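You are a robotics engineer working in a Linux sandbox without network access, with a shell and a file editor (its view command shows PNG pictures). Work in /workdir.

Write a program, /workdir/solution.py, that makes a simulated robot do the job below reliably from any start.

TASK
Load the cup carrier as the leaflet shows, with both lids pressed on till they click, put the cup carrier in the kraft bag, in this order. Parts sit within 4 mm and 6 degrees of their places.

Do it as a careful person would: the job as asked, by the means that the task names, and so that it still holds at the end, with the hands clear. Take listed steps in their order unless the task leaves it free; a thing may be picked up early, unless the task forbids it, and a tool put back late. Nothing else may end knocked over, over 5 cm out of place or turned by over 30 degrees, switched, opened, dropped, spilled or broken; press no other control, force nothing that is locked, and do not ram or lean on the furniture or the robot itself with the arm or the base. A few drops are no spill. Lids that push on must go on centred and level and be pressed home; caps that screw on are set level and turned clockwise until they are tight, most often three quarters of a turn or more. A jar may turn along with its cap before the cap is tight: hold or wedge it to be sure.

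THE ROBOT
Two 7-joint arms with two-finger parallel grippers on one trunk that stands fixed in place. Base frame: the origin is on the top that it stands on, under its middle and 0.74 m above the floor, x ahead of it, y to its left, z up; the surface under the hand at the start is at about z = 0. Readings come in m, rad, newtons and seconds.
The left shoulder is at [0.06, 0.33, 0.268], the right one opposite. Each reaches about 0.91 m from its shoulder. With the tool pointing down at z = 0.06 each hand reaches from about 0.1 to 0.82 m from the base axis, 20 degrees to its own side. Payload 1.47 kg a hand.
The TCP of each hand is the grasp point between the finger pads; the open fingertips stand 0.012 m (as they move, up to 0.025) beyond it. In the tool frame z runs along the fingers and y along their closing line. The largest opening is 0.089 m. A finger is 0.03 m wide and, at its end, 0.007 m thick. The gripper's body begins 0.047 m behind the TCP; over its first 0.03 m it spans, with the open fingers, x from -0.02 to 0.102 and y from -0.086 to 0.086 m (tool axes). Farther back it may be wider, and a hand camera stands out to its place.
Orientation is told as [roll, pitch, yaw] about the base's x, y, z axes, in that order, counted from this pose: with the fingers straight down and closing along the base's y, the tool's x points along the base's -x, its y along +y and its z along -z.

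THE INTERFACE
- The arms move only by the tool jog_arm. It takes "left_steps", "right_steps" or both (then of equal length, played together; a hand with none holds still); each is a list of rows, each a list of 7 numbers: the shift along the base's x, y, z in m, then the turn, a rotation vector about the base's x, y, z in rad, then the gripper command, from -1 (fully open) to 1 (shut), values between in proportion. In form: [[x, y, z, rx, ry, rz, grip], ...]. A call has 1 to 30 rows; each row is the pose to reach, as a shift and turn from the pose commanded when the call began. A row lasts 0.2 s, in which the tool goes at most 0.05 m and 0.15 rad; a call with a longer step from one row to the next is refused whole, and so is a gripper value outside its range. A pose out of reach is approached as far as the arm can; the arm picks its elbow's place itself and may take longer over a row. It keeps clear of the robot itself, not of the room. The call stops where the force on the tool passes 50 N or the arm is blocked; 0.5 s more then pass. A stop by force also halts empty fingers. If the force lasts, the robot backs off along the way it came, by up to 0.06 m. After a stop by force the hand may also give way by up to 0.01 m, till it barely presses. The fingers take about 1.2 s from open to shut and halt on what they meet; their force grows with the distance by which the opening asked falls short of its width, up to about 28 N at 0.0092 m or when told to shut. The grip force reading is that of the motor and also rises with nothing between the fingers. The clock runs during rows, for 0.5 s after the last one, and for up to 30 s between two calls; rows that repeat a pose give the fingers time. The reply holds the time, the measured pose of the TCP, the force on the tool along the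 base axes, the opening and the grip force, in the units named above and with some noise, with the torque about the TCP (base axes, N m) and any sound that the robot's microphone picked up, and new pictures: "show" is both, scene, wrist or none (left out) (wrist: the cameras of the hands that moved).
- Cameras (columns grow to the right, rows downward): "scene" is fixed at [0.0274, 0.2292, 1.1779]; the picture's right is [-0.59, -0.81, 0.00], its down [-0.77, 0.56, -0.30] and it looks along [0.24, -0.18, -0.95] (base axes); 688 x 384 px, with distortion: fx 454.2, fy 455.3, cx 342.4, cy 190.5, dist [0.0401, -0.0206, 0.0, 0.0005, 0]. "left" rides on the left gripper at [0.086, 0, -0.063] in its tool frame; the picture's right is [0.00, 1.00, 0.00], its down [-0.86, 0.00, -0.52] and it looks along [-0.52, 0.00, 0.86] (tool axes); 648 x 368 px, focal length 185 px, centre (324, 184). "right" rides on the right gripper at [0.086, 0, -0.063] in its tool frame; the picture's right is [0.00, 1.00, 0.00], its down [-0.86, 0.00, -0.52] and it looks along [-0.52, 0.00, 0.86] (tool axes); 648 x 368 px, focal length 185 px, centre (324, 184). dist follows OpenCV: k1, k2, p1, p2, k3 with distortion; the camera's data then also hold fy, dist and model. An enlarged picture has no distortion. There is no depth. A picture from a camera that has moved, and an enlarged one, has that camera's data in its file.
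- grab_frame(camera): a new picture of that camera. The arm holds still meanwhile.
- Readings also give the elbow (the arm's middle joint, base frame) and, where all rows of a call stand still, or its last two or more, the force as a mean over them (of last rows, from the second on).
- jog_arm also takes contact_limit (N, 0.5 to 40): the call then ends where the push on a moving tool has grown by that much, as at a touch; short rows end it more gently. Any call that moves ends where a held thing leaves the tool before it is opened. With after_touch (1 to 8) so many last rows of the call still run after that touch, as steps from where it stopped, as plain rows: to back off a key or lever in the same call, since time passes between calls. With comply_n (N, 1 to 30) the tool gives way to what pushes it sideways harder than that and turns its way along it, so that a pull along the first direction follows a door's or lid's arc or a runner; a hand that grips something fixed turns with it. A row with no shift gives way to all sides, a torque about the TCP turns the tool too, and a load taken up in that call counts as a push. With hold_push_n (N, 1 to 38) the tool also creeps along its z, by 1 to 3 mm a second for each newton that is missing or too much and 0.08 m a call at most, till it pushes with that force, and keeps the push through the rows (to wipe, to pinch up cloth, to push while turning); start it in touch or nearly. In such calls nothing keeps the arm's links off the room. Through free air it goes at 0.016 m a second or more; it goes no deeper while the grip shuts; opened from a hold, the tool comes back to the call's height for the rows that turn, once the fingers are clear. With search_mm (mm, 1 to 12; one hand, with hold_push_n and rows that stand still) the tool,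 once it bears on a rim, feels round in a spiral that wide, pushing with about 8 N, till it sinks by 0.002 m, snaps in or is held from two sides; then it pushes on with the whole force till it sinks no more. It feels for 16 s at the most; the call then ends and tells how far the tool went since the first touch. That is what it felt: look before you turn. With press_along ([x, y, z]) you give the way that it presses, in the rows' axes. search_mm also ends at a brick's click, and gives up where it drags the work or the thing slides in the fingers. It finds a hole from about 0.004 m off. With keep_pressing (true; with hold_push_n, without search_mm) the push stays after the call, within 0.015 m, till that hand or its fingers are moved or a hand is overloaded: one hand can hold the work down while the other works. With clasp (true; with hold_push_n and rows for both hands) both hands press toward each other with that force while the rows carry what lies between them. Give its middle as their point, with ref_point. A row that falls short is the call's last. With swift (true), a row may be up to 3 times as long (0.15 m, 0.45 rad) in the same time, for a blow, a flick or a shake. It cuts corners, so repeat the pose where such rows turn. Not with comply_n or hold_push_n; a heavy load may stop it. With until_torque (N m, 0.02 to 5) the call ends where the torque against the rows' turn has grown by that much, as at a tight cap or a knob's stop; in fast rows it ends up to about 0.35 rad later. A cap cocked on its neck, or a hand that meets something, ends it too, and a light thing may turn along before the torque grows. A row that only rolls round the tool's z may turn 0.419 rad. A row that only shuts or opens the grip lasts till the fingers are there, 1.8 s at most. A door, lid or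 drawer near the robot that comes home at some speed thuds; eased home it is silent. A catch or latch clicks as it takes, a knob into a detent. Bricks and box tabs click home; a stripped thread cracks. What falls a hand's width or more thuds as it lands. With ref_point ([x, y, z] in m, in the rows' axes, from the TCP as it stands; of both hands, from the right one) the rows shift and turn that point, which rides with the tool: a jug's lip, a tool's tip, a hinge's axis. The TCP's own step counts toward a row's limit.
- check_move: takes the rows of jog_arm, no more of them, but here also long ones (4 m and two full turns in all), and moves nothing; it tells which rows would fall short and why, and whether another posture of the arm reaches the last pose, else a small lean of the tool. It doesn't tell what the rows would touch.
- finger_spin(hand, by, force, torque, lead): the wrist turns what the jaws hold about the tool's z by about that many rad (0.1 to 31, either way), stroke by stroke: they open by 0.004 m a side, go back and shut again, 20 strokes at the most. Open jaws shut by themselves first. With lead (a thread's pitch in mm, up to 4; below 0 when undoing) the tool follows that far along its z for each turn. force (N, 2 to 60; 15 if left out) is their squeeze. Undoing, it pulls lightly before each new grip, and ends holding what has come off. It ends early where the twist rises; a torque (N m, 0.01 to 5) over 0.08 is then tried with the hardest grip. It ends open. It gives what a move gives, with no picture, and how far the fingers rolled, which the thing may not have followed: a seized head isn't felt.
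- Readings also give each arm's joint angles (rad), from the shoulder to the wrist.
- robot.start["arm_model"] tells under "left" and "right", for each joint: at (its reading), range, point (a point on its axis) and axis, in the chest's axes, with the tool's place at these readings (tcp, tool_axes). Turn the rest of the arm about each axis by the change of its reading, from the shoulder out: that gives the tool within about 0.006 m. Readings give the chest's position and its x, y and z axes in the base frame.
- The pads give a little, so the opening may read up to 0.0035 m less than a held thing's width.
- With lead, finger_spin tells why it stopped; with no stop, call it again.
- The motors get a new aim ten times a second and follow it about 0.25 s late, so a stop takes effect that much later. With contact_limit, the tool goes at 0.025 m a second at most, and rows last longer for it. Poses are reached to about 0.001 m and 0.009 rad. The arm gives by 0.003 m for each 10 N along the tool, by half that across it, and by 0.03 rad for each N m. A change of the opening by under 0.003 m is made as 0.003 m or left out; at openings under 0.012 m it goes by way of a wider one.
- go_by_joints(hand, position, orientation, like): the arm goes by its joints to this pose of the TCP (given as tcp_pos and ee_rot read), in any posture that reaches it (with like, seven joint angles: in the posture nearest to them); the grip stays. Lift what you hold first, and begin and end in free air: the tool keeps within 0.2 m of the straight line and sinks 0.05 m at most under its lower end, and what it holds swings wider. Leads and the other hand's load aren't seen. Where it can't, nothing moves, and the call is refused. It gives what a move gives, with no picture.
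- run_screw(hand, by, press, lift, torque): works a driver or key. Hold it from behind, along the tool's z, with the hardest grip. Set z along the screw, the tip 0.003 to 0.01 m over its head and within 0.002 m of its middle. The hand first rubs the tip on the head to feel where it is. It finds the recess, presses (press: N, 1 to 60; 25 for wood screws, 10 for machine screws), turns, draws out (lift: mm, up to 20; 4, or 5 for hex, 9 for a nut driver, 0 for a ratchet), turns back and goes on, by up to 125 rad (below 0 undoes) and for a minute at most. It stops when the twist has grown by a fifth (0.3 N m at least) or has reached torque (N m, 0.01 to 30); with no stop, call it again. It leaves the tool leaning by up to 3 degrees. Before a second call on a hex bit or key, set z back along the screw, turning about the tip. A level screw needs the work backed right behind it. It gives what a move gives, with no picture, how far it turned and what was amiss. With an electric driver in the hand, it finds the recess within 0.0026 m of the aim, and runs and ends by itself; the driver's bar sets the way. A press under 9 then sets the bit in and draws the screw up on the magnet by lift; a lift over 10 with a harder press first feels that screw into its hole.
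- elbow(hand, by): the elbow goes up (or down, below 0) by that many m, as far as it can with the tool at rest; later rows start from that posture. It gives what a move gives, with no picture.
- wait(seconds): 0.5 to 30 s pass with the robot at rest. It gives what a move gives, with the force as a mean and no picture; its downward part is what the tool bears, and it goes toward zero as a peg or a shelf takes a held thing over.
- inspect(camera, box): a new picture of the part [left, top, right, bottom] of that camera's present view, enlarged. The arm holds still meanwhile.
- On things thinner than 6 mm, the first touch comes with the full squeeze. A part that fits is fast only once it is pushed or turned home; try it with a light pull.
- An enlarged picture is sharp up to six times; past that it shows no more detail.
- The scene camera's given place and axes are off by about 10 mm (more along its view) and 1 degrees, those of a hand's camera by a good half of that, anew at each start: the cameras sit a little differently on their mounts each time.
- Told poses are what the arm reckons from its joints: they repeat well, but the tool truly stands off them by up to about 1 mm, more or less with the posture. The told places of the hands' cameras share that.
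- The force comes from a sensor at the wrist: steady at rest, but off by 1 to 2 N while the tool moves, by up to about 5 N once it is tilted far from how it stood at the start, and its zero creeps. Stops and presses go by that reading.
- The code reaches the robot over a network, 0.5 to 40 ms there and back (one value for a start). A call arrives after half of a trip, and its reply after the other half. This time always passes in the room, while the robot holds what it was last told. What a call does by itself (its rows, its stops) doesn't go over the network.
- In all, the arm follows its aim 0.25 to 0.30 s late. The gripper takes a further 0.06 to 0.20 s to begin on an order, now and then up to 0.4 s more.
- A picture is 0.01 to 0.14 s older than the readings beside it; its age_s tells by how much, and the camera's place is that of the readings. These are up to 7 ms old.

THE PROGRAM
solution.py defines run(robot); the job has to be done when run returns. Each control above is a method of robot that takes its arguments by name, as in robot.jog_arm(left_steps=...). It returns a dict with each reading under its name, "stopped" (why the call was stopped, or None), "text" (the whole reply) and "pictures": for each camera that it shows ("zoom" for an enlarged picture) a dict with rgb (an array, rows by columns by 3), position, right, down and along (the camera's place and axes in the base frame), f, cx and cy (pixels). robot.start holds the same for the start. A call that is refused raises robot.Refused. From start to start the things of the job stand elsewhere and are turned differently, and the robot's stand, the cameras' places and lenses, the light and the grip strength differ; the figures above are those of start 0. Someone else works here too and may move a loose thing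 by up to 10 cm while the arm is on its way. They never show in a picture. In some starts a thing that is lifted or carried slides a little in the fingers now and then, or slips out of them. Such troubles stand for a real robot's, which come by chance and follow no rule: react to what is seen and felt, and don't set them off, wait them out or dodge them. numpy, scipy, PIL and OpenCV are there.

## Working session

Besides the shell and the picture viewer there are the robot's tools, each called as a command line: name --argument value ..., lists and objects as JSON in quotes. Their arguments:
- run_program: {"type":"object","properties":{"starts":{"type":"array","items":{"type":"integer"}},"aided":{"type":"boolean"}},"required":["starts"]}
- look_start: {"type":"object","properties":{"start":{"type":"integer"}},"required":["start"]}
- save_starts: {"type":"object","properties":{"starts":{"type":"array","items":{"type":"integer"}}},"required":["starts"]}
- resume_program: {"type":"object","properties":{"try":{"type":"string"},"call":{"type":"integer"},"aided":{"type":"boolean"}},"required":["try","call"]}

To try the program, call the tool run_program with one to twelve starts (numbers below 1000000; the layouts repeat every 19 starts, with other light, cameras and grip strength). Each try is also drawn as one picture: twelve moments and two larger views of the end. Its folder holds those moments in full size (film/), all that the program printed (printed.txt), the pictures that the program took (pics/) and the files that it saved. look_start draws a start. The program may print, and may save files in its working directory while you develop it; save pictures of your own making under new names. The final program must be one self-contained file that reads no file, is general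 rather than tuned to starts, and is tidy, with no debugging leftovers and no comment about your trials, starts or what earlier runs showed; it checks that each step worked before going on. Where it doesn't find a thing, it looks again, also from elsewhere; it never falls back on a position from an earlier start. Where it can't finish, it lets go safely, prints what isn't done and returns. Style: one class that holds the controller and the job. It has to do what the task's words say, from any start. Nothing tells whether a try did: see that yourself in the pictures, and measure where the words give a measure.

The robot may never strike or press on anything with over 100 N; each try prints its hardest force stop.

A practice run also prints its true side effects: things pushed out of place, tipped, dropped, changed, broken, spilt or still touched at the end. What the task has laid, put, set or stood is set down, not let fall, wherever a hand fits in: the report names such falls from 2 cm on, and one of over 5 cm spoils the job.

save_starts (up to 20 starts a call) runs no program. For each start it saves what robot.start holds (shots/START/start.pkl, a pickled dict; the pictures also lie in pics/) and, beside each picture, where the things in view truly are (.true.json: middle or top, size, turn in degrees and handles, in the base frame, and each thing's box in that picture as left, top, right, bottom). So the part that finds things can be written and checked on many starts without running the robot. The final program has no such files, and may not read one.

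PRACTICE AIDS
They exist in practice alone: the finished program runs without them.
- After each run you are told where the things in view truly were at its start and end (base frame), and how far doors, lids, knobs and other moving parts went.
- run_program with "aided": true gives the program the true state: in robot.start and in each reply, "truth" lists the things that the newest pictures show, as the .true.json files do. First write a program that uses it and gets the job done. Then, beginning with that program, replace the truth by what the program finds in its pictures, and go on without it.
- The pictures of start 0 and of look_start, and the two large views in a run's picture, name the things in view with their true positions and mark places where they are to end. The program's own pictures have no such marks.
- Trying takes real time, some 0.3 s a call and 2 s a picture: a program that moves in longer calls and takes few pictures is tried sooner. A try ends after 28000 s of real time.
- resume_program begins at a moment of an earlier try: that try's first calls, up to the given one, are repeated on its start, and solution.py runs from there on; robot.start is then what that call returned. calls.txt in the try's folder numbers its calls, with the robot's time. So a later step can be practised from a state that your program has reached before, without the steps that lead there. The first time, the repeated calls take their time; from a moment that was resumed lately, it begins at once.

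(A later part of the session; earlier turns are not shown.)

```bash
cd /workdir; cat src/70_job.py; cat dev/trace.py
```

```text
    # ------------------------------------------------------------------------------ handling

    def rise(self):
        """Take the working hand straight up to where it can travel."""
        tool = self.tool(self.working)
        up = max(self.hover - tool[2, 3], headroom(self.held.kind, tool @ np.linalg.inv(self.way.tool)) if self.held else 0)
        if up > 0.002:
            self.glide(self.working, pose(Z * up) @ tool, 0.02 if self.held else 0.03)

    def check_grip(self):
        """Let the held thing, if any, follow the hand, or raise Missing if the fingers have lost it."""
        thing = self.held
        if not thing:
            return
        thing.frame = self.tool(self.working) @ np.linalg.inv(self.way.tool)
        if self.reply[self.working + "_grip_width"] < self.way.gripped - 0.004:
            self.held, origin = None, self.way.origin
            near = np.linalg.norm(origin.frame[:2, 3] - thing.frame[:2, 3]) < 0.05
            thing.base, thing.place = (origin.base, origin.place) if near else (None, pose(thing.frame[:3, 3] * [1, 1, 0]))
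            raise Missing(thing)

    def measure_grasp(self, view):
        """See how the held thing sits in the fingers now; it may have slid and turned between them."""
        self.check_grip()
        thing, before = self.held, self.held.frame
        views, pinch, axes = [self.close_up(view, moved(before, SKINS[thing.kind]), 20)], moved(before, self.way.point), view.tool[:3, :3]
        starts = [(3 * slide + 0.15 * abs(turn) + 0.08 * bool(slide or turn), pose(-Z * slide) @ about(pinch, axes[:, 1] * turn) @ before)
                  for slide, turn in product((0, 0.004, 0.008, 0.012), (0, -0.06, 0.06, -0.14, 0.14, -0.25, 0.25))]
        if self.fit(thing, views, 0.003, GRIPPED, axes) > 0.7 or self.fit_from(thing, starts, views, 0.003, GRIPPED, axes) > 0.22:
            self.way.tool = np.linalg.inv(thing.frame) @ view.tool
        self.check_grip()

    def approach(self, hand, way, station):
        """Bring a hand, opened for a hold, above a station; tells whether it got there."""
        self.use(hand)
        self.grip(hand, way.spread)
        self.hover = self.tool_at(hand, station.above)[0, 2, 3]
        return self.travel(hand, station.above)

    def pinch(self, thing, way):
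        """Go the last stretch to a thing and shut the fingers on it; tells whether they hold it."""
        hand = self.working
        if not self.reach(hand, steadied(thing.frame, way.point) @ way.tool):
            return False
        gripped = self.grip(hand, max(way.width - 0.011, 0))
        if abs(gripped - way.width) > 0.0045:
            self.grip(hand, way.spread)
            return False
        grasp = np.linalg.inv(self.tool(hand)) @ thing.frame
        point = moved(grasp, way.point)
        grasp = pose(-Y * point[1]) @ about(point, np.cross(grasp[:3, :3] @ way.tool[:3, 1], Y)) @ grasp
        self.way = SimpleNamespace(tool=np.linalg.inv(grasp), point=way.point, width=way.width, cost=0, gripped=gripped,
                                   origin=Thing(thing.kind, thing.place, thing.base))
        self.held, thing.base = thing, None
        return True

    def take(self, plan):
        """Pick a thing up as planned; tells whether it is in hand."""
        thing, hand, way = plan.thing, plan.hand, plan.way
        if thing.kind != "carrier":
            thing.frame = thing.frame @ np.linalg.inv(steadied(thing.frame, way.point)) @ plan.pick.tool @ np.linalg.inv(way.tool)
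        if not self.approach(hand, way, plan.pick):
            return False
        self.watch(thing)
        if not self.glide(hand, pose(Z * 0.04) @ steadied(thing.frame, way.point) @ way.tool, 0.02):
            return False
        self.watch(thing)
        if not self.pinch(thing, way):
            return False
        if thing.kind == "carrier":
            # Its weight is taken up slowly, or it would swing and tip the straws.
            self.glide(hand, pose(Z * 0.006) @ self.tool(hand), 0.001)
        self.rise()
        return True

    def hand_over(self):
        """Pass the held lid, which was upside down, to the other hand in free air; the hand that ends empty is parked."""
        lid, way, giver, taker = self.held, HOLDS["lid"][0], self.working, OTHER[self.working]
        quarter = ROUND[6 * SIDE[giver]]

        def level_with(hand, tool):
            postures, good = self.solve(hand, tool, [LEVEL])
            return good[0] and self.travel(hand, postures[0])

        if not level_with(giver, pose(MEETING, X * SIDE[giver] * np.pi / 2) @ quarter @ self.way.tool):
            return
        self.measure_grasp(self.look())
        self.held, self.working, lid.frame = None, taker, lid.frame @ quarter
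        self.grip(taker, way.spread)
        near = level_with(taker, lid.frame @ pose(Z * 0.12) @ way.tool) and self.glide(taker, lid.frame @ pose(Z * 0.04) @ way.tool, 0.02)
        seen = near and self.fit(lid, [self.close_up(self.look(), moved(lid.frame, SKINS["lid"]))], 0.005, PROPPED) > SURE
        empty = giver if seen and self.pinch(lid, way) else taker
        self.held = None
        self.grip(empty, OPEN)
        self.glide(empty, self.tool(empty) @ pose(-Z * 0.1), 0.02)
        self.use(OTHER[empty])
        self.held = lid
        self.check_grip()

    def felt(self):
        """The force and the torque on the working hand at rest."""
        self.call("wait", seconds=0.5)
        return np.array([self.reply[self.working + name] for name in ("_contact_force", "_ft_torque")])

    def lower(self, tool):
        """Let the held thing down until it bears on something; tells whether that is at this tool pose."""
        self.reach(self.working, pose(-Z * 0.0025) @ tool)
        return self.tool(self.working)[2, 3] - tool[2, 3] < 0.003

    def insert(self, tool):
        """Lower the held thing into its hole, trying a little to each side where it meets the rim; tells whether it went in."""
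        for aside in NUDGES:
            self.glide(self.working, pose(aside + Z * APPROACH[self.held.kind]) @ tool, 0.01)
            if self.lower(pose(aside) @ tool):
                return True
            if abs(self.held.frame[2, 3] - PLATE) > 0.006:
                break
        return False

    def press_on(self, tool):
        """Ease the held lid over the rim that it meets at this tool pose and press it; tells whether it clicked.

        A lid that is centred sinks freely for a few mm. Else the torque tells on which side it has caught.
        """
        hand, rim, self.clicked = self.working, tool[2, 3], False
        for _ in range(8):
            self.reach(hand, pose(Z * 0.003) @ tool)
            if self.reply["stopped"]:
                return self.clicked
            self.glide(hand, pose(Z * 0.003) @ tool, 0.01)
            free = self.felt()
            self.glide(hand, pose(-Z * 0.0045) @ tool, 0.0015)
            force, torque = self.felt() - free
            reached = self.tool(hand)[:3, 3]
            if reached[2] < rim - 0.0019 or self.clicked:
                break
            caught = reached + np.cross(force, torque) / max(force @ force, 1) - self.held.frame[:3, 3]
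            rim, tool[:2, 3] = max(rim, reached[2]), reached[:2] + 0.001 * unit(caught[:2])
            self.jog(hand, [(0, 0, 0.007, 0, 0, 0)])
        else:
            return False
        for force in (22, 28, 34):
            if not self.clicked and self.tool(hand)[2, 3] > rim - 0.012:
                self.jog(hand, np.zeros((6, 6)), hold_push_n=force, press_along=[0, 0, -1])
        self.jog(hand, [(0, 0, GIVE * (self.felt() - free)[0, 2], 0, 0, 0)])
        return self.clicked

    def put(self, plan):
        """Set the held thing into its seat as planned and let go; tells whether it went in."""
        thing, hand, base = plan.thing, plan.hand, plan.seat.base
        seat = Thing(thing.kind, plan.seat.place, base)
        seat.frame = plan.place.tool @ np.linalg.inv(plan.way.tool)
        if not self.travel(hand, plan.place.above):
            return False
        self.hover = self.tool(hand)[2, 3]
        for shift in [] if seat.entry is None else seat.entry[1:3]:
            if not self.glide(hand, pose(shift) @ plan.place.tool, 0.01):
                return False
        over, points = pose(Z * (APPROACH[thing.kind] if base else 0.03)), SKINS[thing.kind]
        for _ in range(4):
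            self.measure_grasp(self.watch(base) if base else self.look())
            tool = seat.frame @ self.way.tool
            if np.linalg.norm(turn_between(plan.place.tool, tool)) > 0.1 or not self.glide(hand, over @ tool, 0.02):
                return False
            if np.abs(moved(thing.frame, points) - moved(over @ seat.frame, points)).max() < 0.003:
                break
        pressed = thing.kind == "lid" and bool(base)
        if not (self.press_on if pressed else self.insert if seat.socketed else self.lower)(tool):
            return False
        self.check_grip()
        self.grip(hand, self.way.width + RELEASE)
        self.held, thing.base, thing.place = None, base, seat.place @ pose(-Z * 0.005 * pressed)
        self.rise()
        self.watch(thing)
        return True

    def straighten(self, straw):
        """Look closely at a straw in its hole; tells whether it stands upright. If not, pinch it along its lean."""
        seat = min(self.seats(straw), key=lambda seat: np.linalg.norm(seat.place[:3, 3] - straw.place[:3, 3]))
        leaning, straw.place = straw.place, seat.place
        plan = self.best_pick(straw, ROUND[np.abs(ROUND[:, :2, 1] @ leaning[:2, 2]) > 0.95 * lean(leaning) - 0.002])
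        straw.place, upright = leaning, False
        if plan and self.approach(plan.hand, plan.way, plan.pick):
            hand, tool = plan.hand, plan.pick.tool
            seen = self.locate(straw, [self.close_up(self.look(), moved(seat.frame, SKINS["straw"]), 30)], 0.004) > SURE + 0.1
            upright = seen and lean(straw.frame) < 0.04
            aligned = seen and not upright and abs(unit(straw.frame[:2, 2]) @ tool[:2, 1]) > 0.8
            if aligned and self.glide(hand, pose(Z * 0.04) @ tool, 0.02) and self.reach(hand, tool):
                self.grip(hand, 0)
                self.grip(hand, plan.way.spread)
        self.rise()
        return upright

    def straighten_straws(self):
        """Tells whether both straws were seen upright, at once or after some pinches."""
        return all([any(self.straighten(straw) for _ in range(7)) for straw in self.all("straw")])

    def push(self, thing):
        """Push a thing that no hand can grip to where it has more room, and raise Missing; return if there is no way."""
        plan = not thing.base and self.plan_push(thing)
        if plan:
            hand, tool = plan.hand, plan.station.tool
            self.failures.append((hand, tool))
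            if self.approach(hand, plan.way, plan.station) and self.glide(hand, pose(Z * 0.08) @ tool, 0.02):
                self.watch(thing)
                if self.reach(hand, tool):
                    self.glide(hand, pose(plan.stroke) @ tool, 0.005, contact_limit=12)
                    self.glide(hand, pose(-0.01 * unit(plan.stroke)) @ self.tool(hand), 0.005)
                    thing.frame = pose(plan.shift) @ thing.frame
            raise Missing(thing)

    def let_go(self):
        """Stand whatever is held on a free spot, or else let it straight down, and draw the hand back."""
        with suppress(Missing):
            plan = self.held and self.plan_shift(self.held, self.grips(self.held))
            if plan:
                self.put(plan)
        with suppress(Missing):
            if self.held:
                self.lower(pose(-Z * moved(self.held.frame, SKINS[self.held.kind])[:, 2].min()) @ self.tool(self.working))
                self.grip(self.working, self.way.width + RELEASE)
                self.held = None
        self.rise()

    # ------------------------------------------------------------------------------ the job

    def seats(self, thing):
        """The free places where a thing may end."""
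        if thing.kind == "carrier":
            return [Thing(thing.kind, pose((x, 0, 0.001), Z * np.pi / 2), self.all("bag")[0]) for x in (0, 0.012)]
        if thing.kind == "lid":
            seats = [Thing(thing.kind, pose(Z * 0.115), cup) for cup in self.all("cup")]
        else:
            seats = [Thing(thing.kind, pose(seat), self.all("carrier")[0]) for seat in SEATS[thing.kind]]
        if thing.kind == "cup":
            return [seats[thing.colour == "green"]]
        return [seat for seat in seats if not any(other is not thing and other.base is seat.base and
                                                  np.linalg.norm(other.place[:2, 3] - seat.place[:2, 3]) < 0.01 for other in self.things)]

    def seated(self, thing):
        """Whether a thing is in its place. A lid is given a cup for its base only once it has clicked."""
        middle = Z * SKINS[thing.kind][:, 2].max() / 2
        leeway = 0.025 if thing.kind == "carrier" else 0.01
        return any(thing.base is seat.base and lean(thing.place) < 0.15
                   and np.linalg.norm(moved(thing.place, middle) - moved(seat.place, middle)) < leeway for seat in self.seats(thing))

    def undone(self):
        parts = [thing for kind in ORDER for thing in sorted(self.all(kind), key=lambda thing: thing.colour != "red")]
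        return [part for part in parts if not self.seated(part)]

    def advance(self, part):
        """Do the next move toward seating a part."""
        thing = self.held or part
        overturned = thing.kind == "lid" and (self.way.tool[2, 2] > 0 if self.held else thing.frame[2, 2] < 0)
        plan = (self.held or self.best_pick(thing)) if overturned else self.next_move(part)
        if not plan:
            if not self.held:
                self.push(part)
            raise Unfinished(f"no hand can bring a {part.kind} to its place")
        if not (self.held or self.take(plan)):
            self.give_up(plan.hand, plan.pick, plan.thing)
        if overturned:
            self.hand_over()
        elif not self.put(plan):
            self.give_up(plan.hand, plan.place, plan.seat.base)

    def give_up(self, hand, station, target):
        """Note a station that failed and raise Missing; every other time its target is to be looked for again."""
        self.failures.append((hand, station.tool))
        raise Missing(target) if target and len(self.failures) % 2 == 0 else Missing()

    def recover(self, part, missing):
        """Draw back and look for the things that were not where they had been."""
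        while True:
            try:
                self.rise()
                if not missing:
                    return
                thing = missing.pop(0)
                before = thing.frame
                if not self.find_again(thing) and not thing.base and (thing is part or thing.kind in ("carrier", "bag")):
                    raise Unfinished(f"a {thing.kind} is nowhere to be seen")
                if np.linalg.norm(thing.frame[:3, 3] - before[:3, 3]) < 0.01:
                    self.vouched.append(thing)
            except Missing as more:
                missing += more.args

    def pack(self):
        self.survey()
        tries = Counter()
        while self.undone():
            part = self.undone()[0]
            if not tries[part]:
                self.vouched, self.failures = [], []
                if part.kind == "carrier" and not self.held:
                    self.straighten_straws()
            tries[part] += 1
            if tries[part] > 14:
                raise Unfinished(f"a {part.kind} does not go into its place")
            try:
                self.advance(part)
            except Missing as missing:
                self.recover(part, list(missing.args))
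        if not self.straighten_straws():
            print("A straw was not seen to stand upright in its hole.")

    def work(self):
        try:
            self.pack()
        except (Unfinished, self.robot.Refused) as reason:
            self.let_go()
            left = [part.kind for part in self.undone()] if self.ground else ORDER
            print(f"Stopped, since {reason}. Not in place: {', '.join(left)}.")
        self.park(self.working)


def run(robot):
    Packer(robot).work()


# ---- development trace
import pickle, time, traceback, sys
np.set_printoptions(precision=1, suppress=True, linewidth=200)
NAMES = {'cup carrier': 'carrier', 'black tea cup': 'cup', 'green tea cup': 'cup', 'syrup vial': 'vial', 'paper-wrapped straw': 'straw',
         'napkin bundle': 'napkin', 'sip lid': 'lid', 'kraft bag': 'bag', 'leaflet': 'leaflet', 'straw stand': 'stand'}
MID = dict(carrier=0.0885, cup=0.0575, vial=0.035, straw=0.075, napkin=0.045, lid=0.01, bag=0.075, leaflet=0.133, stand=0.02)


class Spy:
    def __init__(s, robot, log):
        s.r, s.log, s.truth, s.start, s.Refused, s.n, s.time = robot, log, [], robot.start, robot.Refused, 0, 0

    def __getattr__(s, name):
        def f(**kw):
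            s.n += 1
            try: r = getattr(s.r, name)(**kw)
            except s.Refused as e:
                s.log('  REFUSED', name, str(e)[:200]); raise
            s.time = r.get('time', s.time)
            if r.get('truth') is not None and r.get('pictures'): s.truth = r['truth']
            heard = [l for l in r['text'].split('\n') if l.startswith('heard')]
            if r['stopped'] or heard or 'hold_push_n' in kw:
                h = 'left' if 'left_steps' in kw or kw.get('hand') == 'left' else 'right'
                s.log('  ', name, str(r['stopped'])[:110], heard, np.array(r.get(h + '_tcp_pos', 0)) * 1e3, r.get(h + '_contact_force'), r.get(h + '_grip_width'))
            return r
        return f


class Traced(Packer):
    def __init__(s, robot):
        s.file = open('trace.txt', 'w'); s.fits = []; s.snaps = []; s.depth = 0; s.quiet = False
        super().__init__(Spy(robot, s.log))

    def log(s, *a):
        print('%4d %5.0f' % (s.robot.n, s.robot.time), *a, file=s.file, flush=True)

    def err(s, thing):
        c = moved(thing.frame, Z * MID[thing.kind])
        T = [t for t in s.robot.truth if NAMES.get(t['name']) == thing.kind]
        if not T: return ''
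        t = min(T, key=lambda t: np.linalg.norm(c - t['centre']))
        return 'err %s tilt %.1f/%s' % ((c - t['centre']) * 1e3, np.degrees(np.arccos(min(thing.frame[2, 2], 1))), t.get('tilt'))

    def fit(s, thing, views, reach, leeway=STANDING, axes=np.eye(3)):
        before = thing.frame
        state = [(t.kind, t.frame, t is thing) for t in s.things]
        q = super().fit(thing, views, reach, leeway, axes)
        if len(views) == 1 and not s.quiet:
            zoom = views[0].focal > 190
            n = sum(len(e) for _, e in s.sightings(thing, views))
            if zoom or n > 0.3 * len(EDGES[thing.kind]):
                d = (moved(thing.frame, Z * MID[thing.kind]) - moved(before, Z * MID[thing.kind])) @ axes * 1e3
                if zoom or q < 0.36:
                    s.log('   fit#%d' % len(s.fits), 'HELD' if leeway is GRIPPED else 'zoom' if zoom else 'wide', thing.kind, 'q %.2f n %d' % (q, n), 'd', d, np.degrees(turn_between(before, thing.frame) @ axes), s.err(thing))
                s.fits.append(dict(kind=thing.kind, before=before, after=thing.frame, view=views[0], reach=reach, leeway=leeway, axes=axes, q=q, state=state,
                                   mounts={h: m.copy() for h, m in s.mounts.items()}, truth=s.robot.truth, call=s.robot.n))
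        return q

    def survey(s):
        super().survey()
        s.log('survey', [(t.kind, t.colour, (t.frame[:3, 3] * 1e3).round().tolist()) for t in s.things])

    def take(s, plan):
        thing = plan.thing
        s.log('TAKE', thing.kind, plan.hand, 'lean %.0f' % np.degrees(lean(plan.pick.tool @ DOWN)), 'margins %.2f %.2f' % (plan.pick.margin, getattr(plan, 'place', plan.pick).margin), thing.frame[:3, 3] * 1e3, '->', hasattr(plan, 'seat') and plan.seat.base and plan.seat.base.kind)
        r = super().take(plan)
        if not r: s.log('  NOT TAKEN', s.reply[plan.hand + '_grip_width']); print('not taken', thing.kind, s.robot.n)
        return r

    def put(s, plan):
        thing = plan.thing
        s.log('PUT', thing.kind, plan.seat.base and plan.seat.base.kind, 'width %.4f' % s.way.gripped)
        r = super().put(plan)
        s.log('  done' if r else '  NOT IN', thing.place[:3, 3] * 1e3, 'lean %.1f' % np.degrees(lean(thing.place)))
        if not r: print('not in', thing.kind, s.robot.n)
        elif not s.seated(thing): print('shifted' if not plan.seat.base else 'NOT SEATED', thing.kind, s.robot.n)
        return r

    def measure_grasp(s, view):
        s.check_grip()
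        thing = s.held; before = thing.frame; s.quiet = True; n = len(s.fits)
        state = [(t.kind, t.frame, t is thing) for t in s.things]
        super().measure_grasp(view)
        s.quiet = False
        axes = view.tool[:3, :3]; after = thing.frame
        q = Packer.fit(s, thing, [s.zoomed], 0.002, GRIPPED, axes); thing.frame = after
        d = (moved(after, s.way.point) - moved(before, s.way.point)) @ axes * 1e3
        s.log('   fit#%d' % n, 'HELD', thing.kind, 'q %.2f' % q, 'd', d, np.degrees(turn_between(before, after) @ axes), s.err(thing))
        s.fits.append(dict(kind=thing.kind, before=before, after=after, view=s.zoomed, reach=0.003, leeway=GRIPPED, axes=axes, q=q, state=state, gripped=s.way.gripped,
                           mounts={h: m.copy() for h, m in s.mounts.items()}, truth=s.robot.truth, call=s.robot.n))

    def fit_from(s, thing, starts, views, *a):
        if len(starts) < 2 or s.quiet: return super().fit_from(thing, starts, views, *a)
        before = thing.frame; s.quiet = True; q = super().fit_from(thing, starts, views, *a); s.quiet = False
        if len(views) == 1:
            s.log('   fit#%d' % len(s.fits), 'multi', thing.kind, 'q %.2f' % q, s.err(thing))
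            s.fits.append(dict(kind=thing.kind, before=before, after=thing.frame, view=views[0], reach=a[0], leeway=a[1], axes=np.eye(3), q=q, state=[(t.kind, t.frame, t is thing) for t in s.things],
                               mounts={h: m.copy() for h, m in s.mounts.items()}, truth=s.robot.truth, call=s.robot.n))
        return q

    def straighten(s, straw):
        s.snap('straighten'); n = s.robot.n; r = super().straighten(straw); s.log('STRAIGHTEN', r, s.robot.n - n, 'calls'); return r

    def grip(s, hand, opening):
        r = super().grip(hand, opening)
        if np.linalg.norm(s.reply[hand + '_contact_force']) > 5: s.log('  grip force', s.reply[hand + '_contact_force'])
        return r

    def close_up(s, *a, **k):
        s.zoomed = super().close_up(*a, **k); return s.zoomed

    def snap(s, tag, **extra):
        index = {id(t): i for i, t in enumerate(s.things)}
        way = s.held and {k: v for k, v in vars(s.way).items() if k != 'origin'}
        s.snaps.append(dict(tag=tag, call=s.robot.n, things=[(t.kind, t.place, index.get(id(t.base)), t.colour) for t in s.things], held=index.get(id(s.held)), way=way,
                            reply={k: v for k, v in s.reply.items() if k != 'pictures'}, mounts={h: m.copy() for h, m in s.mounts.items()},
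                            opening=dict(s.opening), working=s.working, truth=s.robot.truth, start={k: v for k, v in s.robot.start.items() if k != 'pictures'},
                            ground=s.ground and s.ground.points, failures=list(s.failures), hover=s.hover, **extra))
        s.log('  snap#%d' % (len(s.snaps) - 1), tag)

    def travel(s, hand, goal):
        r = super().travel(hand, goal)
        if not r: s.snap('travel failed', hand=hand, goal=goal)
        return r

    def advance(s, part):
        s.snap('advance ' + part.kind, part=s.things.index(part))
        try: super().advance(part)
        except Missing as m:
            s.log('  MISSING', [t.kind for t in m.args]); raise

    def glide(s, hand, target, *a, **k):
        r = super().glide(hand, target, *a, **k)
        if not r and not s.reply['stopped'] and np.linalg.norm(s.tool(hand)[:3, 3] - target[:3, 3]) > 0.0045:
            s.log('  SHORT', (s.tool(hand)[:3, 3] - target[:3, 3]) * 1e3, s.reply['text'][:300].replace('\n', ' | ')); s.snap('short', hand=hand, target=target)
        return r

    def search(s, thing, views, spot, radius):
        s.snap('search ' + thing.kind, thing=s.things.index(thing), views=[{k: v for k, v in vars(v).items() if k != 'features'} for v in views], spot=spot, radius=radius)
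        t = time.process_time(); R = super().search(thing, views, spot, radius); r = max(R, key=lambda e: e[0], default=(0, None))
        s.log('  search %.2f' % r[0], r[1] is not None and (r[1][:3, 3] * 1e3, '%.0f' % np.degrees(lean(r[1]))), '%.0fs' % (time.process_time() - t)); return R

    def hand_over(s):
        h = s.working; s.log('HAND OVER'); super().hand_over(); s.log('  passed', h != s.working, s.way.gripped); print('hand over', h != s.working, s.robot.n)

    def push(s, thing):
        s.log("PUSH", thing.kind); print("push", thing.kind, s.robot.n); super().push(thing)

    def find_again(s, thing):
        before = thing.frame
        s.log('FIND AGAIN', thing.kind); print('find again', thing.kind, s.robot.n)
        r = super().find_again(thing)
        s.log('  found', r, (thing.frame[:3, 3] - before[:3, 3]) * 1e3, s.err(thing), [(t['centre'], t.get('tilt')) for t in s.robot.truth if NAMES.get(t['name']) == thing.kind]); return r


def finish(c, job):
    try: job()
    except Exception:
        traceback.print_exc(file=c.file); traceback.print_exc(limit=-2, file=sys.stdout)
    finally:
        for f in c.fits:
            if not isinstance(f['view'], dict): f['view'] = vars(f['view'])
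        pickle.dump(c.fits, open('fits.pkl', 'wb')); pickle.dump(c.snaps, open('snaps.pkl', 'wb')); c.file.close()


def run(robot):
    c = Traced(robot); finish(c, c.work)
```

```bash
cd /workdir; cat src/50_see.py src/60_find.py
```

```text
    # ------------------------------------------------------------------------------ cameras

    def camera(self, view):
        mount = self.mounts[view.hand]
        return view.told @ pose(mount[:3], mount[3:])

    def project(self, view, points):
        """Pixels and depths of points."""
        camera = self.camera(view)
        local = (points - camera[:3, 3]) @ camera[:3, :3]
        return view.focal * local[..., :2] / np.maximum(local[..., 2:], 1e-3) + view.centre, local[..., 2]

    def calibrate(self, hand, views):
        """Find how a camera truly sits on its hand: the rays to a feature in two pictures have to meet."""
        sift, matcher, pairs = cv2.SIFT_create(500, contrastThreshold=0.015, enable_precise_upscale=True), cv2.BFMatcher(), []
        for view in views:
            if view.features is None:
                grey = (255 * (cv2.cvtColor(view.rgb, cv2.COLOR_RGB2GRAY) / 255) ** 0.6).astype(np.uint8)
                keys, codes = sift.detectAndCompute(grey, None)
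                view.features = np.array([(*(key.pt - view.centre) / view.focal, 1) for key in keys]), codes
        for (i, one), (j, two) in combinations(enumerate(view.features for view in views), 2):
            if min(len(one[0]), len(two[0])) > 2:
                pairs += [(i, j, *one[0][best.queryIdx], *two[0][best.trainIdx])
                          for best, second in matcher.knnMatch(one[1], two[1], k=2) if best.distance < 0.72 * second.distance]
        pairs, told = np.array(pairs).reshape(-1, 8), np.array([view.told for view in views])
        pairs = pairs[np.abs(pairs[:, 2:4] - pairs[:, 5:7]).max(1) > 0.02]

        def misses(mount):
            one, two = (told @ pose(mount[:3], mount[3:]))[pairs[:, :2].T.astype(int)]
            rays = [np.einsum("nij,nj->ni", camera[:, :3, :3], ray) for camera, ray in ((one, pairs[:, 2:5]), (two, pairs[:, 5:]))]
            base, normal = two[:, :3, 3] - one[:, :3, 3], np.cross(*rays)
            lines = [np.einsum("nij,ni->nj", camera[:, :3, :2], np.cross(base, ray)) for camera, ray in zip((two, one), rays)]
            depth = (np.cross(base, rays[1]) * normal).sum(1) / (normal ** 2).sum(1)
            return views[0].focal * (base * normal).sum(1) / np.linalg.norm(np.hstack(lines), axis=1), one[:, 2, 3] + depth * rays[0][:, 2]

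        mount = np.zeros(6)
        miss, height = misses(mount)
        pairs = pairs[(np.abs(miss) < 20) & (height > -0.9) & (height < 0.28)]
        for scale in (5, 2, 1, 0.5):
            mount = least_squares(lambda mount: np.r_[misses(mount)[0], 40 * mount], mount, loss="cauchy", f_scale=scale, x_scale=0.01).x
        self.mounts[hand] = mount
        return np.count_nonzero(np.abs(misses(mount)[0]) < 1)

    # ------------------------------------------------------------------------------ measuring

    def edges_in(self, view, kind, frame, others):
        """The edges that a view can show of a thing in this frame, past the other solids."""
        eye = self.camera(view)[:3, 3]
        local = moved(np.linalg.inv(frame), eye)
        edges, own = facing_edges(kind, local), SOLIDS[kind] if local[2] > 0 else []
        if kind == "napkin" and self.holds(kind):
            squeezed = self.way.tool[:3, 1]
            edges["point"] -= np.outer(edges["point"] @ squeezed, squeezed) * (1 - self.way.gripped / (self.way.width + 0.001))
        pixels, depth = self.project(view, moved(frame, edges["point"]))
        edges = edges[(depth > 0.03) & (depth < 0.6) & (np.abs(pixels - view.size / 2) < view.size / 2 - 4).all(1)]
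        for solids, grown in ((placed(frame, own), -0.0052), (others + view.jaws, 0.001)):
            if len(edges):
                edges = edges[~hidden(moved(frame, edges["point"]), eye, solids, grown)]
        rays, centres = moved(frame, edges["point"]) - eye, view.body[:, :3] - eye
        nearest = np.clip(centres @ rays.T / (rays ** 2).sum(1), 0, 1)[..., None] * rays
        return edges[(np.linalg.norm(nearest - centres[:, None], axis=2) > view.body[:, 3:]).all(0)]

    def match(self, view, edges, reach):
        """For each edge point, the nearest step in the picture across it.

        Gives how far off it is in pixels, its contrast from 0 to 1, and the pixels per m by which a
        shift of the point, along each base axis, moves it that way.
        """
        pixels, depth = self.project(view, edges["point"])
        axes = self.camera(view)[:3, :3]
        effect = (view.focal * axes.T[:2] - (pixels - view.centre)[:, :, None] * axes.T[2]) / depth[:, None, None]
        across = unit(np.einsum("nij,nj->ni", effect, edges["tangent"]))[:, ::-1] * [1, -1]
        across *= np.sign(np.einsum("ni,nij,nj->n", across, effect, edges["rise"]))[:, None]
        span = max(reach * view.focal / depth.mean(), 1.5)
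        step = max(span / 10, 0.6)
        offsets = step * np.arange(-int(span / step) - 5, int(span / step) + 6)
        grid = (pixels[:, None] + offsets[:, None] * across[:, None]).astype(np.float32)
        along = across[:, None, ::-1].astype(np.float32) * np.float32([1, -1])
        colours = np.mean([cv2.remap(view.rgb, grid + aside * along, None, cv2.INTER_LINEAR, borderMode=cv2.BORDER_REPLICATE)
                           for aside in (-1, 0, 1)], 0)
        slope = gaussian_filter1d(np.einsum("nkc,nc->nk", colours, edges["tone"]), 1.3, order=1) * 5 / (colours.mean((1, 2))[:, None] + 15)
        slope = np.maximum(slope, -slope * edges["flip"][:, None])
        before, middle, after = slope[:, :-2], slope[:, 1:-1], slope[:, 2:]
        merit = np.tanh(2 * middle) * (middle >= before) * (middle > after) * np.exp(-0.7 * (offsets[1:-1] / span) ** 2)
        best = np.arange(len(edges)), merit.argmax(1)
        shift = 0.5 * (after - before)[best] / np.maximum((2 * middle - before - after)[best], 1e-9)
        found = merit[best] > 0
        return (offsets[1:-1][best[1]] + step * shift) * found, np.tanh(2 * middle[best]) * found, np.einsum("ni,nij->nj", across, effect)

    @staticmethod
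    def settle(effects, misses, weights, scale, leeway, offset):
        """The change that best removes the misses, outliers aside, within a leeway about an earlier value."""
        change, scale = np.zeros(len(leeway)), np.maximum(scale, 0.35)
        for ease in (3, 2, 1.4, 1, 1):
            trust = weights / (1 + ((misses - effects @ change) / (ease * scale)) ** 2) ** 2 / scale ** 2
            change = np.linalg.solve(effects.T * trust @ effects + np.diag(leeway ** -2.0), effects.T * trust @ misses - offset / leeway ** 2)
        return change

    def sightings(self, thing, views):
        """The views that show a thing, each with the edges that it shows."""
        others = [solid for other in self.things if other is not thing for solid in placed(other.frame, SOLIDS[other.kind])]
        return [(view, edges) for view in views for edges in [self.edges_in(view, thing.kind, thing.frame, others)] if len(edges) > 4]

    def shown(self, thing, views):
        """The share of a thing's edges that the best of the views shows."""
        return max((len(edges) for _, edges in self.sightings(thing, views)), default=0) / len(EDGES[thing.kind])

    def evidence(self, frame, sightings, reach):
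        """The points, misses, contrasts and effects of all edges seen of a thing in this frame."""
        parts = [(edges["point"], *self.match(view, edges, reach)) for view, own in sightings for edges in [turned(frame, own)]]
        return [np.concatenate(column) for column in zip(*parts)]

    def fit(self, thing, views, reach, leeway=STANDING, axes=np.eye(3)):
        """Move a thing to where the views show it, from at most reach away; gives how well they agree, 0 to 1.

        The leeway tells how freely it may shift along and turn about each of the axes.
        """
        frame, total, sightings = thing.frame, np.zeros(6), self.sightings(thing, views)
        if sum(len(edges) for _, edges in sightings) < 12:
            return 0.0
        for reach in np.geomspace(reach, 0.0015, 3 + int(reach > 0.005) + int(reach > 0.015)):
            points, misses, contrasts, effects = self.evidence(frame, sightings, reach)
            pivot, density = points.mean(0), np.linalg.norm(effects, axis=1)
            effects = np.c_[effects @ axes, np.cross(points - pivot, effects) @ axes]
            change = self.settle(effects, misses, contrasts, 0.25 * reach * density, leeway, total)
            frame, total = pose(pivot + axes @ change[:3], axes @ change[3:]) @ pose(-pivot) @ frame, total + change
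        thing.frame = frame
        return float(np.mean(contrasts * (np.abs(misses - effects @ change) < np.maximum(0.0012 * density, 0.8))))

    def fit_from(self, thing, starts, views, *settings):
        """Fit a thing from each of several (handicap, frame) and keep the best, not merely the most hidden; gives its score."""
        fits = []
        for handicap, thing.frame in starts:
            fits.append((self.shown(thing, views) ** 0.5, self.fit(thing, views, *settings) - handicap, thing.frame))
        _, score, thing.frame = max(fits, key=lambda fit: fit[0] * fit[1])
        return score

    def locate(self, thing, views, reach, leeway=STANDING):
        """Fit a thing near its last frame; a straw may have tipped in its hole since."""
        starts, pivot = [(0, thing.frame)], Z * 0.025
        if thing.kind == "straw" and thing.base:
            upright = steadied(thing.frame, pivot)
            starts += [(0.02, upright)] + [(0.04, upright @ about(pivot, tip * spin[:3, 0])) for tip in (0.05, 0.09) for spin in ROUND[::2]]
        return self.fit_from(thing, starts, views, reach, SEATED if thing.socketed else leeway)

    def refine_mount(self, hand, views):
        """Correct a camera's mount by the edges of the known things."""
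        effects, misses, contrasts = [], [], []
        for thing in self.things:
            for view, edges in self.sightings(thing, [view for view in views if view.hand == hand and thing.kind not in ("bag", "leaflet")]):
                points, miss, contrast, effect = self.evidence(thing.frame, [(view, edges)], 0.003)
                camera = self.camera(view)
                effects += list(-np.c_[effect @ camera[:3, :3], np.cross(points - camera[:3, 3], effect) @ camera[:3, :3]])
                misses, contrasts = misses + list(miss), contrasts + list(contrast)
        if effects:
            self.mounts[hand] += self.settle(np.array(effects), np.array(misses), np.array(contrasts), 0.6, np.repeat([0.0003, 0.0006], 3), 0)

    # ------------------------------------------------------------------------------ searching

    def slopes(self, views, corner, cells, cell, height, tone):
        """How a tone changes along x and y on a level grid, as a mean over the views."""
        sums, x, y = np.zeros((3, *cells), np.float32), *(corner[k] + cell * np.arange(cells[k], dtype=np.float32) for k in (0, 1))
        for view in views:
            camera = self.camera(view)
            lens = np.array([[view.focal, 0, view.centre[0]], [0, view.focal, view.centre[1]], Z])
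            mapping = lens @ camera[:3, :3].T @ np.c_[cell * Y, cell * X, np.r_[corner, height] - camera[:3, 3]]
            above_fingers = view.rgb[:max(int(view.centre[1] + 0.316 * view.focal), 1)]
            plane = cv2.warpPerspective(cv2.cvtColor(above_fingers, cv2.COLOR_RGB2RGBA), mapping, tuple(cells[::-1]),
                                        flags=cv2.INTER_LINEAR | cv2.WARP_INVERSE_MAP).astype(np.float32)
            mixed = cv2.GaussianBlur(cv2.transform(plane, np.array([[*tone, 0], [1 / 3, 1 / 3, 1 / 3, 0], [0, 0, 0, 1 / 255]])), (5, 5), 0.9)
            mixed, level, inside = cv2.split(mixed)
            slope = np.array([cv2.Sobel(mixed, -1, *order) for order in ((0, 1), (1, 0))]) / (level + 15)
            rise = np.float32(camera[2, 3] - height)
            span = np.sqrt((x[:, None] - np.float32(camera[0, 3])) ** 2 + (y - np.float32(camera[1, 3])) ** 2 + rise ** 2)
            ahead = np.add.outer(mapping[2, 1] * np.arange(cells[0]), mapping[2, 0] * np.arange(cells[1])) > 0.03 - mapping[2, 2]
            weight = (cv2.erode(inside, None) > 0.999) * ahead * rise / span * np.minimum(0.35 / span, 1) ** 2
            sums[:2] += slope * (weight / np.sqrt(1 + (slope ** 2).sum(0)))
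            sums[2] += weight
        return sums[:2] / (sums[2] + 0.4)

    def candidates(self, kind, views, low, high, rests):
        """Where between two corners the views look most like such a thing in each of the rests: (likeness, frame)."""
        shapes = [turned(rest, facing_edges(kind, moved(np.linalg.inv(rest), Z * 0.4)) if lean(rest) else np.concatenate(CURVES[kind][0]))
                  for rest in rests]
        size = max(np.linalg.norm(shape["point"][:, :2], axis=1).max() for shape in shapes)
        cell = 0.002 if size < 0.09 else 0.003 if size < 0.13 else 0.006
        border, cells, fields, found = int(size / cell) + 2, ((np.array(high) - low) / cell).astype(int), {}, []
        for rest, edges in zip(rests, shapes):
            step = 0.005 if lean(rest) else 0.001
            levels = [(round(point[2] / step) * step, tuple(tone)) for point, tone in zip(edges["point"], edges["tone"])]
            for level in set(levels) - set(fields):
                fields[level] = self.slopes(views, np.subtract(low, border * cell), cells + 2 * border, cell, *level)
            best, yaws = np.zeros((2, *cells), np.float32)
            turns = 360 if lean(rest) or kind in ("carrier", "leaflet") else 180 if kind in ("stand", "bag", "napkin") else 1
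            for yaw in np.radians(np.arange(0, turns, 4)):
                score, shape = np.zeros(cells, np.float32), turned(pose(turn=Z * yaw), edges)
                for (i, j), rise, level in zip(np.rint(shape["point"][:, :2] / cell).astype(int) + border, unit(shape["rise"][:, :2]), levels):
                    for slope, share in zip(fields[level], rise):
                        cv2.scaleAdd(slope[i:i + cells[0], j:j + cells[1]], share / len(edges), score, score)
                yaws[score > best] = yaw
                best = np.maximum(best, score)
            peaks = np.argwhere((best == maximum_filter(best, int(max(size * (not lean(rest)), 0.02) / cell))) & (best > 0.02))
            found += [(best[tuple(peak)], pose((*(low + cell * peak), 0), Z * yaws[tuple(peak)]) @ rest)
                      for peak in sorted(peaks, key=lambda peak: -best[tuple(peak)])[:6]]
        return found

    def find(self, kind, views, low, high, rests=ROUND[:1], leeway=STANDING):
        """What the views show of a kind between two corners, clear of the known things: (score, frame), the surest first."""
        solids, found = [solid for other in self.things for solid in placed(other.frame, SOLIDS[other.kind])] + self.feet(), []
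        cores = np.array([at[:3, 3] for at, _, _ in SOLIDS[kind]])
        for likeness, frame in sorted(self.candidates(kind, views, low, high, rests), key=lambda entry: -entry[0])[:40]:
            thing = Thing(kind, frame)
            if self.fit(thing, views, 0.02 if kind in ("leaflet", "bag") else 0.006, leeway) < SURE:
                continue
            score = self.fit(thing, views, 0.004, leeway)
            if kind == "bag" and thing.frame[0, 0] < 0:
                thing.frame = thing.frame @ ROUND[12]
            # A thing that is propped up may have one end in a hole.
            sunk = np.mean(distance(moved(thing.frame, SKINS[kind]), solids) < -0.004) > 0.3 * (leeway is PROPPED)
            apart = distance(moved(thing.frame, cores), solids).min() > 0.003 and moved(thing.frame, EDGES[kind]["point"])[:, 2].min() > -0.004
            if score > SURE and apart and not sunk and self.shown(thing, views) > 0.15:
                found.append((score * likeness ** 0.5, score, thing.frame))
        return [(score, frame) for _, score, frame in sorted(found, key=lambda entry: -entry[0])]

    def redness(self, cup, views):
        """How much redder than green the dot on a cup looks."""
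        values = []
        for view in views:
            pixels, depth = self.project(view, moved(cup.frame, np.array([(0, 0, 0.115), (0.015, 0, 0.115)])))
            if depth[0] > 0.05 and (np.abs(pixels - view.size / 2) < view.size / 2 - 2).all():
                dot, white = view.rgb[tuple(np.rint(pixels).astype(int).T[::-1])] + 10.0
                values.append(RED @ (dot / white))
        return np.median(values)

    # ------------------------------------------------------------------------------ looking

    def look(self):
        hand = self.working
        self.call("wait", seconds=0.5)
        covers = [self.spheres(side, self.joints(side), OPEN) for side in SIDE]
        body = np.vstack([MAST] + [np.c_[centres[0], radii][links < 7] for centres, radii, links in covers])
        jaws = placed(self.tool(hand), fingers(self.reply[hand + "_grip_width"]))
        return View(hand, self.robot.grab_frame(camera=hand)["pictures"][hand], self.tool(hand), jaws, body)

    def close_up(self, view, points, border=10):
        """An enlarged picture of these points from where a view was just taken."""
        pixels, _ = self.project(view, points)
        low, high = np.clip([pixels.min(0) - border, pixels.max(0) + border], 0, view.size)
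        half = np.maximum((high - low) / 2, view.size / 10)
        middle = np.clip((low + high) / 2, half, view.size - half)
        box = np.r_[middle - half, middle + half].astype(int).tolist()
        return View(view.hand, self.robot.inspect(camera=view.hand, box=box)["pictures"]["zoom"], view.tool, view.jaws, view.body)

    def sweep(self, hand, spot, detail=None):
        """Views from all round a spot on the table, and if some points are given close-ups of them too."""
        self.use(hand)
        postures, views = [], []
        for k in range(5):
            stance = pose(Z * 0.34, Y * 0.25 * (k % 3 - 1)) @ DOWN
            if self.held:
                stance = pose((0, 0.2 if self.held.kind == "carrier" else 0.05, headroom(self.held.kind, np.eye(4)))) @ self.way.tool
            posture = self.plain_posture(hand, pose((*spot, 0), Z * (0.4 * np.pi * k + 3 * spot[1])) @ stance)
            if posture is not None and self.transit_gap(hand, posture[None])[0] > 0:
                postures.append(posture)
        for posture in sorted(postures, key=lambda posture: posture[6], reverse=bool(self.joints(hand)[6] > 0)):
            if self.travel(hand, posture):
                views.append(self.look())
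                if detail is not None:
                    views.append(self.close_up(views[-1], detail))
        return views

    def survey(self):
        """Calibrate both cameras and find all things, looking from more spots until none is missing or in doubt."""
        views, near = [], np.array([-0.15, -0.75])
        for hand, spots in SPOTS.items():
            own = self.sweep(hand, spots[0]) + self.sweep(hand, spots[1])
            if self.calibrate(hand, own) < 40:
                raise Unfinished(f"the {hand} camera shows too little to be calibrated")
            views += own
        self.things = [Thing("leaflet", frame) for _, frame in self.find("leaflet", views, near, (0.8, 0.9))[:1]]
        for more, sure in (([("left", 2), ("left", 3)], 0.42), ([("left", 4), ("right", 3), ("right", 2), ("right", 4)], SURE)):
            views += [view for hand, number in more for view in self.sweep(hand, SPOTS[hand][number])]
            self.things = []
            for kind, count in COUNTS.items():
                found = self.find(kind, views, near, (0.8 if kind == "leaflet" else 0.62, 0.85))
                for score, frame in found:
                    apart = all(np.linalg.norm(frame[:2, 3] - other.frame[:2, 3]) > 0.02 for other in self.all(kind))
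                    if apart and len(self.all(kind)) < count and score > sure:
                        self.things.append(Thing(kind, frame))
            missing = [kind for kind, count in COUNTS.items() if len(self.all(kind)) < count]
            if not missing:
                break
        else:
            raise Unfinished("these are not to be seen: " + ", ".join(missing))
        stand = self.all("stand")[0]
        stocks = [[Thing(kind, turn @ pose(place), stand) for kind, place in STOCK] for turn in ROUND[::12]]
        self.things += max(stocks, key=lambda stock: sum(self.fit(thing, views, 0.004, SEATED) for thing in stock))
        for _ in range(2):
            for hand in SIDE:
                self.refine_mount(hand, views)
            for thing in self.things:
                self.locate(thing, views, 0.004)
        for cup, colour in zip(sorted(self.all("cup"), key=lambda cup: self.redness(cup, views)), ("green", "red")):
            cup.colour = colour
        self.ground = Delaunay(np.vstack([moved(thing.frame, SKINS[thing.kind])[:, :2] for thing in self.things if thing.kind != "leaflet"]))

    def confirm(self, thing, views, reach, leeway=STANDING):
        """Fit a thing to views if they agree with it; tells False where they should show it and do not."""
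        before, shown = thing.place, self.shown(thing, views)
        if self.locate(thing, views, reach, leeway) > SURE - 0.08 * (thing.kind == "bag"):
            return True
        thing.place = before
        return shown < 0.25 or thing in self.vouched

    def watch(self, thing):
        """Measure a thing from where the hand stands, and see that those around it are still in place."""
        view, missing, places = self.look(), [], {other: other.place for other in self.things}
        for other in self.things:
            if not (other.base or other.kind == "leaflet" or other is self.held or np.linalg.norm(other.frame[:2, 3] - thing.frame[:2, 3]) > 0.3):
                if not self.confirm(other, [view], 0.006):
                    missing.append(other)
                if not thing.rests_on(other) or other.kind == "bag" and other is not thing:
                    other.place = places[other]
        if missing:
            raise Missing(*missing)
        if thing.kind == "bag":
            return view
        before, points = thing.frame, moved(thing.frame, SKINS[thing.kind])
        close = self.close_up(view, points[points[:, 2] < 0.06] if thing.kind == "carrier" else points)
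        if not self.confirm(thing, [close], 0.004, NEARBY):
            raise Missing(thing)
        if np.array_equal(thing.frame, before):
            # The close-up shows too little of it, and earlier ones were finer than the whole view.
            for other, place in places.items():
                other.place = place
        elif not thing.socketed:
            # Its height is known, so a seeming change of height is the camera's error along the line of sight.
            camera = self.camera(view)
            sight = points.mean(0) - camera[:3, 3]
            error = sight * (thing.frame[2, 3] - before[2, 3]) / min(sight[2], -0.03)
            thing.frame = pose(-error) @ thing.frame
            if abs(before[2, 3]) < 0.001:
                self.mounts[view.hand][:3] -= 0.4 * np.clip(error @ camera[:3, :3], -0.002, 0.002)
        return view

    def check_load(self, thing, views):
        """See that the parts that go along with a thing are still in their places."""
        missing = [part for part in self.things if part.base is thing and not self.confirm(part, views, 0.004)]
        if missing:
            raise Missing(*missing)

    def search(self, thing, views, spot, radius):
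        """The ways in which a thing seems to rest near a spot: (score, frame)."""
        everything, self.things = self.things, [other for other in self.things if not other.rests_on(thing)]
        flat, propped = FALLEN.get(thing.kind, ([], []))
        found = self.find(thing.kind, views, spot - radius, spot + radius, [np.eye(4)] + flat)
        if propped and radius < 0.2:
            found += [(score - 0.05, frame) for score, frame in self.find(thing.kind, views, spot - radius, spot + radius, propped, PROPPED)]
        self.things = everything
        return found

    def find_again(self, thing):
        """Look for a thing from all round its last place, and from farther spots if need be; tells whether it is seen."""
        last, spot, views, found = thing.frame, moved(thing.frame, SKINS[thing.kind]).mean(0)[:2], [], [(0, None)]
        hands = [self.working] if self.held else sorted(SIDE, key=lambda side: np.linalg.norm(spot - self.arms[side].shoulder[:2]))
        home = self.arms[hands[0]].shoulder[:2] + (0.25, 0)
        lookouts = [(hands[0], spot + share * (home - spot), spot, radius) for share, radius in ((0, 0.15), (0.5, 0.19))]
        lookouts += sorted(((hand, np.array(far), np.array(far), 0.25) for hand in hands for far in SPOTS[hand]),
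                           key=lambda lookout: np.linalg.norm(lookout[1] - spot))[:0 if thing.base and thing.base.kind != "stand" else None]
        for number, (hand, stance, middle, radius) in enumerate(lookouts):
            views = views[-6:] + self.sweep(hand, stance, moved(pose((*middle, 0)), 0.8 * radius * ROUND[:, :3, 0]))
            if len(views) < 6:
                continue
            for _ in range(3):
                self.refine_mount(hand, views)
            stays = self.locate(thing, views, 0.006)
            found += self.search(thing, views, middle, radius) if stays < 0.55 else []
            score, frame = max(found, key=lambda entry: entry[0])
            if score > max(stays + 0.08, 0.57 - 0.015 * number if thing.kind in FALLEN else SURE + 0.1):
                backward = thing.kind == "stand" and frame[:3, 0] @ last[:3, 0] < 0
                thing.base, thing.place = None, frame @ ROUND[12 * backward]
            elif stays < SURE + 0.07:
                thing.frame = last
                continue
            self.check_load(thing, views)
            return True
        return False
```

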